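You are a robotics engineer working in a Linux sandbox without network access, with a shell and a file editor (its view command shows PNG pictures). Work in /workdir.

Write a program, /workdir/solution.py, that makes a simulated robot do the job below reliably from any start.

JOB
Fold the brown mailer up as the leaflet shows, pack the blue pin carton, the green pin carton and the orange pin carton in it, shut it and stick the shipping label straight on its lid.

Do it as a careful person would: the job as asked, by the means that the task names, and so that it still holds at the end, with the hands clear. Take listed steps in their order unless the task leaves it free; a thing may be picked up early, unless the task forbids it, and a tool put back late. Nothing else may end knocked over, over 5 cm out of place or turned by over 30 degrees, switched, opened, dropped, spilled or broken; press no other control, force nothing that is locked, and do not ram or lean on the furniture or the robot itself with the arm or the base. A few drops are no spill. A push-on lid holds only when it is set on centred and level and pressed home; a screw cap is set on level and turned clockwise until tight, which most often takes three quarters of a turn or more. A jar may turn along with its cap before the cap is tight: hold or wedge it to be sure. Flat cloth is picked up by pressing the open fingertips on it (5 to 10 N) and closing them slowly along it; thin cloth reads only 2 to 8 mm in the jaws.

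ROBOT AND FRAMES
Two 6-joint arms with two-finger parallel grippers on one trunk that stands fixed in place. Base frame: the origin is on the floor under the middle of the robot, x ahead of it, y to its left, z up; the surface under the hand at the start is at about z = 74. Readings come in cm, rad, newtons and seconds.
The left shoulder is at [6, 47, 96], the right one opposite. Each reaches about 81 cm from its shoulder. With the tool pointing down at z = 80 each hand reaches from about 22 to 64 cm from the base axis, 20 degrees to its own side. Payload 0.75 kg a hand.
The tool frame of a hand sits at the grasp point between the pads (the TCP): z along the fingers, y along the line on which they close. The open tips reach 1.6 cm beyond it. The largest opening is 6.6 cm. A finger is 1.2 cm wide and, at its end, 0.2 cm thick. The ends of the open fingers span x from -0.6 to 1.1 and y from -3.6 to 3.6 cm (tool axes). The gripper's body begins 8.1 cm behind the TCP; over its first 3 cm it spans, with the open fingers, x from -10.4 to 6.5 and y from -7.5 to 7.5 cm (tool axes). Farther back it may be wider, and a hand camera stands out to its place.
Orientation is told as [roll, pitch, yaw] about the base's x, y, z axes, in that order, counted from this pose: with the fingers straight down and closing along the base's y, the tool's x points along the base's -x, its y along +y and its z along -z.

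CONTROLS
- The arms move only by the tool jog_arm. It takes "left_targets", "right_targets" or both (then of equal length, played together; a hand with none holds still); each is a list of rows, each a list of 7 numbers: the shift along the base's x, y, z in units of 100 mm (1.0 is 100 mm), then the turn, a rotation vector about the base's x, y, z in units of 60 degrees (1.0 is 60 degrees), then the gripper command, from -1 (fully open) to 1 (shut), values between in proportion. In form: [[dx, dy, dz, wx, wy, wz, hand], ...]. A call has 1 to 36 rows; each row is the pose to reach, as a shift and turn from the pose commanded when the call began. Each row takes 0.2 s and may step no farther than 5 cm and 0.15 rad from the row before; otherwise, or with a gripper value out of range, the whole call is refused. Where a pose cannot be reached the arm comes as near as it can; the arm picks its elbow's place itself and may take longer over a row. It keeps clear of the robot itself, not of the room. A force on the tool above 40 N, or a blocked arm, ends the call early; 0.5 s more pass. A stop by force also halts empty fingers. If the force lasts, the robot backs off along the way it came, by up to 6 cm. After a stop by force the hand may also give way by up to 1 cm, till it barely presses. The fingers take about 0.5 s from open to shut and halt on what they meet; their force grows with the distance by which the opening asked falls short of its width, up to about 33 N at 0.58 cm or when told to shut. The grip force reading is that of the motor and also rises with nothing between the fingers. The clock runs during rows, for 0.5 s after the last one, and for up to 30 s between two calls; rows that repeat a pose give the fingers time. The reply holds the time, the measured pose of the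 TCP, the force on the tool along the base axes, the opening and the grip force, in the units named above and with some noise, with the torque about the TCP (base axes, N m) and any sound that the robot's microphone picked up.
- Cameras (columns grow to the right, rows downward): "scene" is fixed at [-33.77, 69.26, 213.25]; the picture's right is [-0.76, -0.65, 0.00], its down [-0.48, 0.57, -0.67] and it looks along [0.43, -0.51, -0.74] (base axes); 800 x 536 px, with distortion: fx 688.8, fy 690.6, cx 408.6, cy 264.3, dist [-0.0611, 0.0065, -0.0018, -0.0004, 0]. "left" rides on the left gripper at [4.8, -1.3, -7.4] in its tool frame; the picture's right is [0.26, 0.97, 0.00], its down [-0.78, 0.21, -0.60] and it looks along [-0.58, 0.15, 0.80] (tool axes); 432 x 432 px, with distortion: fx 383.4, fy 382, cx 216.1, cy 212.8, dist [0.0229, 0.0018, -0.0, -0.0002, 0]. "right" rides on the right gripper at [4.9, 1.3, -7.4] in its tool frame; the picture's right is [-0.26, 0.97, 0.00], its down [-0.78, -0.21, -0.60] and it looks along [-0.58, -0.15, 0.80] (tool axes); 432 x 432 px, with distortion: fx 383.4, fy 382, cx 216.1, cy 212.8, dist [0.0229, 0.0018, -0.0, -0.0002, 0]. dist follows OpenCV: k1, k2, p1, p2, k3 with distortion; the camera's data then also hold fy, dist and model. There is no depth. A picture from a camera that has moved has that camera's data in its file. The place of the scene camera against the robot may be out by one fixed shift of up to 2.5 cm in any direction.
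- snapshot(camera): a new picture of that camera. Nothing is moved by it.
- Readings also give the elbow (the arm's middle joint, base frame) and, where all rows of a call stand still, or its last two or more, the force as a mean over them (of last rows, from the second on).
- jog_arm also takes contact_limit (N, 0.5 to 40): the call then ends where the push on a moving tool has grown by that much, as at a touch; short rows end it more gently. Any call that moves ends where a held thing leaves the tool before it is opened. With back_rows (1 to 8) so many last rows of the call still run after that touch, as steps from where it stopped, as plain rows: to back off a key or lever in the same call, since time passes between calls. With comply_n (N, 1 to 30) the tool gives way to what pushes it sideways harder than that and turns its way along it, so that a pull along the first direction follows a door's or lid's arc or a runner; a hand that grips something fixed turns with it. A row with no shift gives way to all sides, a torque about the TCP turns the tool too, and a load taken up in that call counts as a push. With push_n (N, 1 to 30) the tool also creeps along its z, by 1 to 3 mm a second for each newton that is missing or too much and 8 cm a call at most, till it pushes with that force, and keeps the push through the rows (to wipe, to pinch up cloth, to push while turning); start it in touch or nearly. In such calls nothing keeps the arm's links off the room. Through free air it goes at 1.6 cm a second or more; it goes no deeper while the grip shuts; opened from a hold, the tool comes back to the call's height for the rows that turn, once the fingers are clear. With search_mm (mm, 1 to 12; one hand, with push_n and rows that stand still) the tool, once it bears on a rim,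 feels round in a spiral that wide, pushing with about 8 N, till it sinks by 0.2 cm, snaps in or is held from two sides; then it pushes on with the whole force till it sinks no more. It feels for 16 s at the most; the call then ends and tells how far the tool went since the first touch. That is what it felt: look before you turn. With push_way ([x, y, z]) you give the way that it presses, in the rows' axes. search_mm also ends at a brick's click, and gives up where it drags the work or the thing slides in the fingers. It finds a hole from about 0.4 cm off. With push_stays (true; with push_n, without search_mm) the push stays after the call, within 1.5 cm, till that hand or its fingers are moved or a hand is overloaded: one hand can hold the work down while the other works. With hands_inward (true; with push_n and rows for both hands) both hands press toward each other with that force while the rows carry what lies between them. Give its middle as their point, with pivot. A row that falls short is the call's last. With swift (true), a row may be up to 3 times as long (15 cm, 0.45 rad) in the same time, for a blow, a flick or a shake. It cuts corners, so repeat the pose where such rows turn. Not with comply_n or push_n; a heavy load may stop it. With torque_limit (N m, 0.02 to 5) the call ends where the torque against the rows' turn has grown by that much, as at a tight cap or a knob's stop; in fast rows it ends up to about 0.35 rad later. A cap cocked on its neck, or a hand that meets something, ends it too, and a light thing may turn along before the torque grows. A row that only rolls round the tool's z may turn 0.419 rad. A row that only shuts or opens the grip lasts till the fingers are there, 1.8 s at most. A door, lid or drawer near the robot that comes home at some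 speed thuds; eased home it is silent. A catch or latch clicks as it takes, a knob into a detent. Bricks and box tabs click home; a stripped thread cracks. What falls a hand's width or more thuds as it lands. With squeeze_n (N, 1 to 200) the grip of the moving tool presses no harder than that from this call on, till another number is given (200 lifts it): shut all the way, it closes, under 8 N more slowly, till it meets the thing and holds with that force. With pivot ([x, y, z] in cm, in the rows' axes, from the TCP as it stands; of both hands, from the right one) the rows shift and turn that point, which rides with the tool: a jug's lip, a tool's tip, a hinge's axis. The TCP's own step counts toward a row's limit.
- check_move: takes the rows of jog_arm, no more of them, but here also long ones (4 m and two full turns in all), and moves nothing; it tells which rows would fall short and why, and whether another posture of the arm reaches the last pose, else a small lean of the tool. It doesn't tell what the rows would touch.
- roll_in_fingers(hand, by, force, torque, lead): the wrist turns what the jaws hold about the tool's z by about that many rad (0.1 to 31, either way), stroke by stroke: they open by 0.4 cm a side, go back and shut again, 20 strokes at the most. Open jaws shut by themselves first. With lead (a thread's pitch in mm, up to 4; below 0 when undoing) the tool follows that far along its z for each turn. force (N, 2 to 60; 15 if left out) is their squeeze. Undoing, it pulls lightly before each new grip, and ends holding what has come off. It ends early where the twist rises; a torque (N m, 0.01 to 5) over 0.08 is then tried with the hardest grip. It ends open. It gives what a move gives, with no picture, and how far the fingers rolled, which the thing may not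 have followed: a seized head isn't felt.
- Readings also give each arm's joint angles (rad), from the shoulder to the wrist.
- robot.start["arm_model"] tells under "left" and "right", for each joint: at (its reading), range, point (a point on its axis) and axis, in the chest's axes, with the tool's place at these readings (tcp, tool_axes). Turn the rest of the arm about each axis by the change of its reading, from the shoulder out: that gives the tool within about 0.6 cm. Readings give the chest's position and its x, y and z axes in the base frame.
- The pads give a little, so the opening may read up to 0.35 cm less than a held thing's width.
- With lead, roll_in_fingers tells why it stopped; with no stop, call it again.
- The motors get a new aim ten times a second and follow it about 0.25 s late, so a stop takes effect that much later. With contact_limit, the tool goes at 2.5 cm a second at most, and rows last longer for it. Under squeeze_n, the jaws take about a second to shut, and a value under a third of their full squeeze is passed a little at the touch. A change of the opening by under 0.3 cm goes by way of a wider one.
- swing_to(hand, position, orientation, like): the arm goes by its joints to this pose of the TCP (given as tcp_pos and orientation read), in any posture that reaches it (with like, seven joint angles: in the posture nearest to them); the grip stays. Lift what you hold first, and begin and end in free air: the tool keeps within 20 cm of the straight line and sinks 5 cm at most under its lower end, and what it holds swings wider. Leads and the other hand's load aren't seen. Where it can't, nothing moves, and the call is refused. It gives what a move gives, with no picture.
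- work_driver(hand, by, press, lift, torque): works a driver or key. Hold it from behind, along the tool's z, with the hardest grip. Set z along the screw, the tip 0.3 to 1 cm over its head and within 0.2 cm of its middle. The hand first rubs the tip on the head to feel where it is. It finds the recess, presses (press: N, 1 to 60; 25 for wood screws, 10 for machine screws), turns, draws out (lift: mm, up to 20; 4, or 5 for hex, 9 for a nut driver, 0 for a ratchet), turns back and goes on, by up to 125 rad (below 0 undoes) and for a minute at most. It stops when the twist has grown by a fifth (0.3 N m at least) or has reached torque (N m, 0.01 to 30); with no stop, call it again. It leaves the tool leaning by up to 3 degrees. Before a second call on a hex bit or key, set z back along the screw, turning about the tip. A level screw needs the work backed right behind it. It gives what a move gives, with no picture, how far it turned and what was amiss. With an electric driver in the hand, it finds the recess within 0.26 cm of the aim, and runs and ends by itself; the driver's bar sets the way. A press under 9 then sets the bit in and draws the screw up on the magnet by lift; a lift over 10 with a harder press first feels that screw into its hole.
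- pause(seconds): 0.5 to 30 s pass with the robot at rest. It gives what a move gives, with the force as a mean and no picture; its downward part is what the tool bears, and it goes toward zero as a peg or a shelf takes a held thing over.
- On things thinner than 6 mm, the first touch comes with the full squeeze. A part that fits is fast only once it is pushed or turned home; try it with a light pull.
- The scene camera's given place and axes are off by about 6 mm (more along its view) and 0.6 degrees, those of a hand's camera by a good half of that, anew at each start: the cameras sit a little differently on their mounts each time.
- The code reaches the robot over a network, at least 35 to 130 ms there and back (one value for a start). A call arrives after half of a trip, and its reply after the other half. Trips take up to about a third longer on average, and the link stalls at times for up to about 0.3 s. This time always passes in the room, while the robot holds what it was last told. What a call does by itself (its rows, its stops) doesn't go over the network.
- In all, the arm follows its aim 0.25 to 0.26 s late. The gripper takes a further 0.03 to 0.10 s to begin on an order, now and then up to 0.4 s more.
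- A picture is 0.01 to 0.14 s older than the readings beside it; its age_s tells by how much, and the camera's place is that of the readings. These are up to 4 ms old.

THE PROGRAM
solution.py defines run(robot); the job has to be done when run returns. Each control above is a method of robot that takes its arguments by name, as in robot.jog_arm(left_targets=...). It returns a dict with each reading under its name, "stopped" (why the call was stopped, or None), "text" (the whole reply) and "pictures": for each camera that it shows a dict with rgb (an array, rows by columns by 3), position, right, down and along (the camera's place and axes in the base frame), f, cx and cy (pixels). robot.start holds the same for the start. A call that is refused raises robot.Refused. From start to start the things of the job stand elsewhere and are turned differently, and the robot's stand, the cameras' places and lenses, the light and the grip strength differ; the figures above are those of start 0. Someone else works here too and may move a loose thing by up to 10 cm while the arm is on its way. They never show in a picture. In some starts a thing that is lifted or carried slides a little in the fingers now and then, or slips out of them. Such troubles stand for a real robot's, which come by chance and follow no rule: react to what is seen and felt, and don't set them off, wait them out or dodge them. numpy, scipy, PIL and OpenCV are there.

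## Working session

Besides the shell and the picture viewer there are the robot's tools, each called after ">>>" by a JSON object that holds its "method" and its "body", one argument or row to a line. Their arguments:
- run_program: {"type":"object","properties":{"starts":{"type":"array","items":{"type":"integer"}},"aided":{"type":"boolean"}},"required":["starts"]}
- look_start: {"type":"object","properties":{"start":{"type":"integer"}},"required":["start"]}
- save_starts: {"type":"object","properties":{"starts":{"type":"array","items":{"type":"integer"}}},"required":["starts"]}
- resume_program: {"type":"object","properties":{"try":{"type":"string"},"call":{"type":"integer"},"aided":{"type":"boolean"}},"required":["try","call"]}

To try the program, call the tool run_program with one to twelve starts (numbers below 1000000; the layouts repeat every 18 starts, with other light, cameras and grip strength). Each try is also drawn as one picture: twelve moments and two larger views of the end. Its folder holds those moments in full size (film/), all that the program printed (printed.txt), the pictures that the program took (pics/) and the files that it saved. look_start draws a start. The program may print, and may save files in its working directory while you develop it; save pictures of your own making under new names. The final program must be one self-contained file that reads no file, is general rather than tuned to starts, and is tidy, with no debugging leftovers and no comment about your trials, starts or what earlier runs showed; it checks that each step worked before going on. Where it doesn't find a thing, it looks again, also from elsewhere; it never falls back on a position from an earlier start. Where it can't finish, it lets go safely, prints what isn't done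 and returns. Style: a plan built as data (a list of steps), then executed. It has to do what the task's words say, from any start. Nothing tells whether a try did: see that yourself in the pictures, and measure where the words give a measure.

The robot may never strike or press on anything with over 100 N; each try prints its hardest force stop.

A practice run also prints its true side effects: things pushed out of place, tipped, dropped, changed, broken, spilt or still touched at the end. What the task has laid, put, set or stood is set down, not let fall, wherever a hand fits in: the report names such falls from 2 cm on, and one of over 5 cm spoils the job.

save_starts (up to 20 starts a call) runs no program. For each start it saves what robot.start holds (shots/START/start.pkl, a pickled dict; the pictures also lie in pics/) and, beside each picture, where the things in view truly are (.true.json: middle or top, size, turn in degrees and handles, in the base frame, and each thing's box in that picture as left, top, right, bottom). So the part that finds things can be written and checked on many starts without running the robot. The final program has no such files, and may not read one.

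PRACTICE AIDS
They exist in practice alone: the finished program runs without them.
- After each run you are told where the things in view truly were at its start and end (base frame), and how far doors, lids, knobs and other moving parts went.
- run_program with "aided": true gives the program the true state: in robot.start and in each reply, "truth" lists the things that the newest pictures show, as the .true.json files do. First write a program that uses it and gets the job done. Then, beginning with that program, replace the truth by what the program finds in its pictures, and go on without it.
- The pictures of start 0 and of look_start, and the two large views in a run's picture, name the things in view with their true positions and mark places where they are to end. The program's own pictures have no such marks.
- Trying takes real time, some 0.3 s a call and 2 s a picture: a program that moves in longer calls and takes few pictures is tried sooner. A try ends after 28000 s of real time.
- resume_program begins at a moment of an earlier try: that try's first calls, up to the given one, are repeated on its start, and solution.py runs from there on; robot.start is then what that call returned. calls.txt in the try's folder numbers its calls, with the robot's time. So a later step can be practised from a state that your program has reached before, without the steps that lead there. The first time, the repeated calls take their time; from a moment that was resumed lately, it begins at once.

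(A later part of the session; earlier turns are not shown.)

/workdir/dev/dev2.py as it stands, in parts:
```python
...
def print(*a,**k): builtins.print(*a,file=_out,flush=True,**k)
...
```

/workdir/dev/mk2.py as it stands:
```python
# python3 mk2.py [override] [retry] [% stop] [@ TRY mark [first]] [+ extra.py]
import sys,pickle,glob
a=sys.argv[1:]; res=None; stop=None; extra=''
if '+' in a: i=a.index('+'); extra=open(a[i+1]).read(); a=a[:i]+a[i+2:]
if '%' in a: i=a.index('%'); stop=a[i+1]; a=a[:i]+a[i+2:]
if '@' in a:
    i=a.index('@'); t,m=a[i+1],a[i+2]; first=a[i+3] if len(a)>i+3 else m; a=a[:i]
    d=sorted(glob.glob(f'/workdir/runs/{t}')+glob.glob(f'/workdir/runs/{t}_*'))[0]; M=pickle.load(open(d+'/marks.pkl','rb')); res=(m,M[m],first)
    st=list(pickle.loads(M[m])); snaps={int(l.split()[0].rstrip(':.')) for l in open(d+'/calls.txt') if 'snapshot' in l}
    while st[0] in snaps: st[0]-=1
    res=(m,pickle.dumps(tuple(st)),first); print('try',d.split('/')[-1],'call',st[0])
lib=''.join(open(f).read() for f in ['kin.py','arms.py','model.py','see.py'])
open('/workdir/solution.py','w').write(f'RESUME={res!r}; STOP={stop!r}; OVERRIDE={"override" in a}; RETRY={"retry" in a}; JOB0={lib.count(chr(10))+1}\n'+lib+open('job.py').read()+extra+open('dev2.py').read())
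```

```bash
cd /workdir/runs; f() { echo "#### $1 $2"; sed -n "/== roll_side_$2/,/LOOK\|lock_side: /p" $1/out.txt | python3 -c "
import sys,re
h='$2'[0]; H=h.upper()
for l in sys.stdin:
    m=re.match(r' \.(\S+) (\S+).* '+h+r': (e.*?w\S+).*\| (.*)',l)
    if m: print(m[1],m[2],m[3],' '.join(w for w in m[4].split() if w[0]==H or w[:2] in('fr','ba') or w[0]=='t' and w!='t0'))
    elif '!' in l: print(l.strip()[:50])
" | tail -n +$3; }; f 077_start7 right 6; f 077_start10 right 1; f 077_start5 right 6;  f 077_start13 left 1; f 077_start2 left 6
```

```text
#### 077_start7 right
[148] roll_side:560 e[-0.4  0.3  0.3] F[-4. -5.  6.] w2.12 front=84 back=80 Ro=90 Rt=21 Ri=132 Rfe=90 Rbe=90
[149] roll_side:562 e[-1.2  0.3 -0.5] F[-8. -5.  5.] w1.55 front=84 back=81 Ro=90 Rt=36 Ri=128 Rfe=90 Rbe=90
[150] roll_side:563 e[-1.3  0.1 -0.8] F[-8. -5. 28.] w0.84 front=84 back=81 Ro=90 Rt=60 Ri=120 Rfe=90 Rbe=90
[151] roll_side:566 e[-0.6  0.6 -0.3] F[ 2.  6. -4.] w2.5 front=84 back=81 Ro=90 Rt=49 Ri=122 Rfe=90 Rbe=90
[152] lock_side:586 e[ 0.3 -0.3 -0.1] F[-1. -4.  5.] w3.57 front=84 back~81 Ro=88 Rt=31 Ri=78 Rfe=89 Rbe=89
[153] bear_on:576 e[-1.3  0.5 -1.7] F[ 6. -3. 18.] w5.73 front=85 back=81 Ro=88 Rt=62 Ri=79 Rfe=89 Rbe=89
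[154] bear_on:576 e[ 0.   0.  -0.3] F[ 8. -4. 24.] w5.25 front=85 back=81 Ro=88 Rt=72 Ri=78 Rfe=89 Rbe=89
[155] bear_on:576 e[-0.   0.  -0.2] F[ 4. -4. 23.] w4.7 front=85 back=81 Ro=89 Rt=76 Ri=79 Rfe=89 Rbe=89
[156] bear_on:576 e[-0.  -0.  -0.2] F[ 4. -4. 22.] w4.18 front=85 back=81 Ro=89 Rt=77 Ri=81 Rfe=89 Rbe=89
[157] lock_side:589 e[-0.4  0.5  0.1] F[-3. -1.  1.] w2.44 front=86 back=83 Ro=89 Rt=57 Ri=108 Rfe=89 Rbe=89
[158] lock_side:592 e[-0.2 -0.  -0. ] F[-7. -5.  4.] w0.84 front=86 back=83 Ro=90 Rt=60 Ri=119 Rfe=90 Rbe=90
[159] bear_on:576 e[-0.1 -0.1 -0.2] F[-1. -1. 28.] w0.92 front=85 back=83 Ro=90 Rt=74 Ri=106 Rfe=90 Rbe=90
[160] bear_on:576 e[-0.1  0.  -0.1] F[-0. -2. 27.] w0.86 front=85 back=83 Ro=90 Rt=75 Ri=105 Rfe=90 Rbe=90
[161] bear_on:576 e[ 0.  -0.1 -0.1] F[ 6.  5. 23.] w0.94 front=85 back=83 Ro=90 Rt=76 Ri=104 Rfe=90 Rbe=90
[162] bear_on:576 e[-0.1  0.1 -0.2] F[ 1. -1. 27.] w0.86 front=85 back=83 Ro=90 Rt=77 Ri=104 Rfe=90 Rbe=90
[163] bear_on:576 e[ 0.1 -0.1 -0.1] F[ 6.  8. 26.] w0.92 front=85 back=83 Ro=90 Rt=78 Ri=103 Rfe=90 Rbe=90
[164] bear_on:576 e[-0.1  0.2 -0.2] F[ 1.  1. 28.] w0.86 front=85 back=83 Ro=90 Rt=79 Ri=101 Rfe=90 Rbe=90
! 165 ['heard: click, click']
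[165] bear_on:576 e[ 0.  -0.2 -0.3] F[ 6.  6. 25.] w1.01 front=85 back=83 Ro=90 Rt=80 Ri=100 Rfe=90 Rbe=90
[166] lock_side:595 e[ 0.  -0.1 -0.2] F[ 1.  0. -3.] w3.02 front=85 back~83 Ro=90 Rt=79 Ri=100 Rfe=90 Rbe=90
#### 077_start10 right
[127] roll_side:557 e[ 0.  -0.1 -0.2] F[ 4.  1. -2.] w1.05 front=87 back=78 Ro=38 Ri=23 Rfe~86 Rbe~89
[128] roll_side:558 e[ 0.3 -0.9 -0.9] F[-0. -6. -4.] w6.51 front=87 back~78 Ro=90 Rt=5 Ri=23 Rfe=93 Rbe=91
[129] roll_side:560 e[ 0.3 -0.2  0. ] F[-2. -4.  2.] w5.71 front=85 back~78 Ro=91 Rt=11 Ri=57 Rfe=98 Rbe=93
[130] roll_side:560 e[ 0.1 -0.   0.2] F[-2. -3.  3.] w5.34 front=85 back=77 Ro=90 Rt=12 Ri=86 Rfe=91 Rbe=90
[131] roll_side:560 e[-0.   0.   0.1] F[-2. -4.  2.] w3.5 front=85 back=77 Ro=90 Rt=9 Ri=126 Rfe=90 Rbe=90
[132] roll_side:560 e[-0.5  0.3  0.1] F[-5. -4.  4.] w2.23 front=85 back=77 Ro=90 Rt=28 Ri=126 Rfe=90 Rbe=90
[133] roll_side:562 e[-1.3  0.4 -0.6] F[-8. -5.  4.] w1.85 front=85 back=77 Ro=90 Rt=35 Ri=125 Rfe=90 Rbe=90
[134] roll_side:563 e[-1.4  0.2 -1.4] F[-5. -1. 22.] w1.0 front=85 back=78 Ro=90 Rt=53 Ri=124 Rfe=90 Rbe=90
[135] roll_side:566 e[-1.   1.1 -0.2] F[ 2.  9. -4.] w2.52 front=85 back=78 Ro=90 Rt=40 Ri=122 Rfe=90 Rbe=90
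[136] lock_side:586 e[ 0.3 -0.3 -0. ] F[-2. -4.  6.] w3.57 front=86 back~78 Ro=87 Rt=29 Ri=86 Rfe=89 Rbe=89
[137] bear_on:576 e[-1.2  0.5 -1.4] F[ 7. -1. 19.] w5.63 front=87 back=78 Ro=87 Rt=43 Ri=89 Rfe=89 Rbe=89
[138] bear_on:576 e[ 0.   0.  -0.2] F[ 8. -4. 25.] w5.08 front=87 back=78 Ro=88 Rt=50 Ri=86 Rfe=89 Rbe=89
[139] bear_on:576 e[-0.   0.  -0.3] F[ 6. -3. 22.] w4.61 front=87 back=78 Ro=88 Rt=61 Ri=85 Rfe=89 Rbe=89
[140] bear_on:576 e[-0.  -0.  -0.3] F[ 4. -5. 22.] w4.11 front=87 back=79 Ro=89 Rt=65 Ri=86 Rfe=89 Rbe=89
! 141 ['stopped in row 9 (right hand): the held th
[142] lock_side:589 e[-0.7  0.7 -0. ] F[-4. -1.  4.] w2.48 front=88 back=78 Ro=90 Rt=47 Ri=114 Rfe=90 Rbe=89
[143] lock_side:592 e[-0.4 -0.  -0.1] F[-8. -6.  7.] w1.04 front=88 back=79 Ro=90 Rt=51 Ri=124 Rfe=90 Rbe=90
[144] bear_on:576 e[-0.3 -0.1 -0.2] F[-3. -2. 30.] w1.0 front=88 back=79 Ro=90 Rt=53 Ri=123 Rfe=90 Rbe=90
[145] bear_on:576 e[-0.1 -0.  -0.1] F[-0. -1. 28.] w0.87 front=88 back=79 Ro=90 Rt=56 Ri=122 Rfe=90 Rbe=90
[146] bear_on:576 e[ 0.1 -0.  -0. ] F[ 5.  6. 29.] w0.94 front=88 back=80 Ro=90 Rt=57 Ri=122 Rfe=90 Rbe=90
[147] bear_on:576 e[-0.1  0.  -0.2] F[-1. -2. 31.] w0.82 front=88 back=80 Ro=90 Rt=58 Ri=121 Rfe=90 Rbe=90
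[148] bear_on:576 e[ 0.1 -0.  -0.2] F[ 3.  4. 30.] w0.88 front=88 back=80 Ro=90 Rt=59 Ri=121 Rfe=90 Rbe=90
[149] bear_on:576 e[-0.1  0.2 -0.1] F[-0. -2. 30.] w0.82 front=88 back=80 Ro=90 Rt=60 Ri=120 Rfe=90 Rbe=90
[150] bear_on:576 e[ 0.1 -0.2 -0.3] F[ 3.  4. 31.] w0.95 front=88 back=80 Ro=90 Rt=60 Ri=119 Rfe=90 Rbe=90
[151] lock_side:595 e[ 0.  -0.3 -0.8] F[-0. -0. -3.] w2.98 front=88 back~80 Ro=51 Rt=32 Ri=72 Rfe=86 Rbe=87
#### 077_start5 right
[141] roll_side:560 e[-0.3  0.4  0.5] F[-2. -2.  3.] w2.07 front=85 back~78 Ro=90 Rt=26 Ri=127 Rfe=90 Rbe=90
[142] roll_side:562 e[-1.1  0.5 -0.3] F[-7. -6.  5.] w1.63 front=85 back~78 Ro=90 Rt=36 Ri=125 Rfe=90 Rbe=90
[143] roll_side:563 e[-1.4  0.4 -0.7] F[-5. -5. 28.] w1.11 front=84 back~78 Ro=90 Rt=51 Ri=123 Rfe=90 Rbe=90
[144] roll_side:566 e[-1.3  1.1 -0.4] F[ 2. 10. -3.] w2.48 front=85 back~78 Ro=90 Rt=42 Ri=123 Rfe=90 Rbe=90
[145] lock_side:586 e[ 0.1 -0.2 -0.1] F[-2. -5.  5.] w3.63 front=86 back~78 Ro=87 Rt=27 Ri=82 Rfe=89 Rbe=89
[146] bear_on:576 e[-0.6  0.3 -0.7] F[ 7. -2. 22.] w4.62 front=86 back~78 Ro=87 Rt=40 Ri=91 Rfe=89 Rbe=89
[147] bear_on:576 e[-0.   0.1 -0.2] F[ 6. -3. 22.] w4.14 front=86 back~78 Ro=88 Rt=47 Ri=90 Rfe=89 Rbe=89
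[148] bear_on:576 e[ 0.   0.  -0.2] F[ 7. -1. 22.] w3.74 front=86 back~78 Ro=88 Rt=52 Ri=90 Rfe=89 Rbe=89
[149] bear_on:576 e[-0.  -0.  -0.2] F[ 7. -2. 22.] w3.29 front=86 back~78 Ro=88 Rt=57 Ri=90 Rfe=89 Rbe=89
[150] lock_side:589 e[-0.9  0.7  0.3] F[-4. -3.  2.] w2.48 front=86 back~78 Ro=90 Rt=44 Ri=119 Rfe=90 Rbe=90
[151] lock_side:592 e[-0.6  0.3  0.3] F[-6. -6.  3.] w0.96 front=86 back~78 Ro=90 Rt=52 Ri=124 Rfe=90 Rbe=90
[152] bear_on:576 e[-0.5  0.3  0.2] F[ 2.  4. 21.] w0.93 front=86 back~78 Ro=90 Rt=56 Ri=122 Rfe=90 Rbe=90
[153] bear_on:576 e[-0.1  0.  -0.1] F[-1. -3. 25.] w0.81 front=86 back~78 Ro=90 Rt=59 Ri=121 Rfe=90 Rbe=90
[154] bear_on:576 e[ 0. -0. -0.] F[ 7.  7. 25.] w0.89 front=86 back~78 Ro=90 Rt=59 Ri=120 Rfe=90 Rbe=90
[155] bear_on:576 e[-0.1  0.1 -0.1] F[ 0. -2. 27.] w0.81 front=86 back~78 Ro=90 Rt=60 Ri=120 Rfe=90 Rbe=90
[156] bear_on:576 e[ 0.  -0.1 -0.1] F[ 5.  7. 27.] w0.89 front=85 back~78 Ro=90 Rt=60 Ri=119 Rfe=90 Rbe=90
[157] bear_on:576 e[-0.1  0.2 -0.2] F[ 1.  0. 27.] w0.81 front=85 back~78 Ro=90 Rt=61 Ri=119 Rfe=90 Rbe=90
[158] bear_on:576 e[ 0.1 -0.2 -0.1] F[ 5.  5. 29.] w0.96 front=85 back~78 Ro=90 Rt=61 Ri=118 Rfe=90 Rbe=90
[159] lock_side:595 e[-0.2 -0.1 -0.5] F[ 0. -1. -2.] w3.03 front=86 back~78 Ro=51 Rt=34 Ri=72 Rfe=86 Rbe=86
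#### 077_start13 left
[180] roll_side:557 e[ 0.   0.1 -0.1] F[ 5. -1. -1.] w1.05 front=87 back=91 Lo~83 Li=24 Lfe~89 Lbe~87
[181] roll_side:558 e[ 1.8  2.6 -0.5] F[ 0. 12. -3.] w6.48 t4 front=87 back~91 Lo=71 Lt=-6 Li=-5 Lfe=87 Lbe=88
[182] roll_side:560 e[0.4 0.6 0. ] F[-2.  4.  2.] w5.97 front=87 back~91 Lo=90 Lt=15 Li=43 Lfe=90 Lbe=91
[183] roll_side:560 e[0.2 0.  0.3] F[-1.  3.  3.] w5.38 front=87 back~91 Lo=90 Lt=18 Li=76 Lfe=90 Lbe=90
[184] roll_side:560 e[-0.  -0.1  0.2] F[-4.  3.  3.] w3.74 front=87 back~91 Lo=86 Lt=15 Li=117 Lfe=89 Lbe=89
[185] roll_side:560 e[-0.5 -0.5  0.3] F[-4.  4.  5.] w1.91 front=87 back~91 Lo=90 Lt=18 Li=137 Lfe=90 Lbe=90
[186] roll_side:562 e[-1.1 -0.6 -0.3] F[-5.  4.  4.] w1.6 front=87 back~91 Lo=90 Lt=24 Li=136 Lfe=90 Lbe=90
[187] roll_side:563 e[-1.5 -0.4 -1. ] F[-6.  0. 25.] w0.81 front=87 back~91 Lo=90 Lt=60 Li=120 Lfe=90 Lbe=90
[188] roll_side:566 e[-0.6 -0.8 -0.3] F[ 3. -7. -4.] w2.48 front=87 back~91 Lo=90 Lt=47 Li=125 Lfe=90 Lbe=90
[189] lock_side:586 e[ 0.   0.3 -0.2] F[-2.  3.  3.] w3.61 front=87 back~91 Lo=81 Lt=32 Li=84 Lfe=88 Lbe=89
[190] bear_on:576 e[-0.7 -0.4 -0.8] F[ 7.  2. 21.] w4.67 front=87 back~91 Lo=84 Lt=30 Li=100 Lfe=89 Lbe=89
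[191] bear_on:576 e[ 0.  -0.1 -0.2] F[10.  1. 20.] w4.12 front=87 back~91 Lo=86 Lt=30 Li=106 Lfe=89 Lbe=89
[192] bear_on:576 e[-0.  -0.1 -0.3] F[ 6.  4. 21.] w3.7 front=87 back~91 Lo=87 Lt=37 Li=104 Lfe=89 Lbe=89
[193] bear_on:576 e[-0.  -0.  -0.2] F[ 6.  2. 21.] w3.34 front=87 back~91 Lo=87 Lt=42 Li=103 Lfe=89 Lbe=89
[194] lock_side:589 e[-0.4 -1.7  1.9] F[-7.  2. 16.] w2.56 front=89 back~91 Lo=89 Lt=9 Li=115 Lfe=107 Lbe=89
[195] lock_side:592 e[-0.3 -0.6  0.7] F[-6.  3.  8.] w1.12 front=88 back~91 Lo=90 Lt=38 Li=130 Lfe=90 Lbe=90
[196] bear_on:576 e[-0.2 -0.5  0.3] F[ 1. -2. 25.] w0.94 front=88 back~91 Lo=90 Lt=54 Li=123 Lfe=90 Lbe=90
[197] bear_on:576 e[-0.  -0.  -0.1] F[ 0.  2. 25.] w0.84 front=88 back~91 Lo=90 Lt=60 Li=120 Lfe=90 Lbe=90
[198] bear_on:576 e[0. 0. 0.] F[ 6. -6. 24.] w0.92 front=88 back~91 Lo=90 Lt=60 Li=120 Lfe=90 Lbe=90
[199] bear_on:576 e[-0.1 -0.1 -0.2] F[-0.  0. 27.] w0.82 front=88 back~91 Lo=90 Lt=60 Li=119 Lfe=90 Lbe=90
[200] bear_on:576 e[ 0.   0.1 -0. ] F[ 5. -5. 28.] w0.89 front=88 back~91 Lo=90 Lt=61 Li=119 Lfe=90 Lbe=90
[201] bear_on:576 e[-0.1 -0.2 -0.2] F[ 2. -1. 28.] w0.82 front=88 back~91 Lo=90 Lt=61 Li=119 Lfe=90 Lbe=90
[202] bear_on:576 e[ 0.1  0.2 -0. ] F[ 6. -4. 28.] w0.96 front=88 back~91 Lo=90 Lt=61 Li=119 Lfe=90 Lbe=90
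[203] lock_side:595 e[ 0.   0.2 -0.4] F[ 0. -0. -2.] w2.97 front=88 back~91 Lo~90 Lt=34 Li=77 Lfe=85 Lbe~90
#### 077_start2 left
! 207 ['stopped in row 2 (left hand): the held thi
[208] roll_side:560 e[-0.3 -0.2  0.2] F[-5.  5.  6.] w2.1 front=87 back~91 Lo=90 Lt=18 Li=137 Lfe=90 Lbe=90
[209] roll_side:562 e[-1.1 -0.3 -0.6] F[-6.  5.  4.] w1.62 front=87 back~91 Lo=90 Lt=30 Li=133 Lfe=90 Lbe=90
[210] roll_side:563 e[-1.4 -0.1 -0.9] F[-8.  6. 27.] w0.84 front=87 back~91 Lo=90 Lt=60 Li=120 Lfe=90 Lbe=90
[211] roll_side:566 e[-0.5 -0.6 -0.4] F[ 2. -7. -3.] w2.49 front=86 back~91 Lo=90 Lt=47 Li=125 Lfe=90 Lbe=90
[212] lock_side:586 e[ 0.3  0.3 -0.1] F[-2.  5.  6.] w3.57 front=86 back~91 Lo=86 Lt=32 Li=91 Lfe=89 Lbe=89
[213] bear_on:576 e[-1.7 -0.6 -1.7] F[ 6. -1. 18.] w5.85 front=86 back~91 Lo=85 Lt=40 Li=92 Lfe=89 Lbe=89
[214] bear_on:576 e[ 0.  -0.  -0.2] F[ 8.  4. 24.] w5.34 front=86 back~91 Lo=86 Lt=40 Li=96 Lfe=89 Lbe=89
[215] bear_on:576 e[-0.1 -0.1 -0.3] F[ 6.  1. 21.] w4.86 front=86 back~91 Lo=87 Lt=47 Li=93 Lfe=89 Lbe=89
[216] bear_on:576 e[-0.1 -0.  -0.4] F[ 7.  0. 18.] w4.47 front=86 back~91 Lo=87 Lt=51 Li=94 Lfe=89 Lbe=89
! 217 ['stopped in row 9 (left hand): the held thi
[218] lock_side:589 e[-0.2 -0.2 -0.2] F[-4.  2.  1.] w2.46 front=85 back~91 Lo=90 Lt=45 Li=125 Lfe=90 Lbe=90
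[219] lock_side:592 e[-0.4  0.2 -0.3] F[-6.  7.  5.] w0.9 front=85 back~91 Lo=90 Lt=54 Li=124 Lfe=90 Lbe=90
[220] bear_on:576 e[-0.3  0.2 -0.5] F[-4.  1. 29.] w0.9 front=85 back~91 Lo=90 Lt=60 Li=120 Lfe=90 Lbe=90
[221] bear_on:576 e[-0.1 -0.  -0.1] F[-4.  2. 29.] w0.84 front=85 back~91 Lo=90 Lt=61 Li=119 Lfe=90 Lbe=90
[222] bear_on:576 e[ 0.1  0.  -0.2] F[ 2. -5. 26.] w0.93 front=85 back~91 Lo=90 Lt=61 Li=119 Lfe=90 Lbe=90
[223] bear_on:576 e[-0.1 -0.1 -0.2] F[-2.  0. 30.] w0.84 front=85 back~91 Lo=90 Lt=62 Li=118 Lfe=90 Lbe=90
[224] bear_on:576 e[ 0.   0.  -0.4] F[ 3. -7. 28.] w0.9 front=85 back~91 Lo=90 Lt=62 Li=117 Lfe=90 Lbe=90
[225] bear_on:576 e[-0.1 -0.2 -0.2] F[-2. -0. 32.] w0.84 front=85 back~91 Lo=90 Lt=63 Li=116 Lfe=90 Lbe=90
[226] bear_on:576 e[ 0.1  0.2 -0.4] F[ 5. -8. 26.] w1.02 front=85 back~91 Lo=90 Lt=67 Li=113 Lfe=90 Lbe=90
[227] lock_side:595 e[ 0.5  0.8 -0.8] F[ 0.  1. -2.] w3.0 front=85 back~91 Lo~90 Lt=34 Li=78 Lfe=84 Lbe=89
```

```bash
cd /workdir/dev; wc -l kin.py arms.py model.py see.py job.py dev2.py mk2.py; ls ../runs | tail -8
```

```text
  113 kin.py
  197 arms.py
   37 model.py
  339 see.py
  816 job.py
   85 dev2.py
   13 mk2.py
 1600 total
076_start3
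076_start7
077_start0
077_start10
077_start13
077_start2
077_start5
077_start7
```

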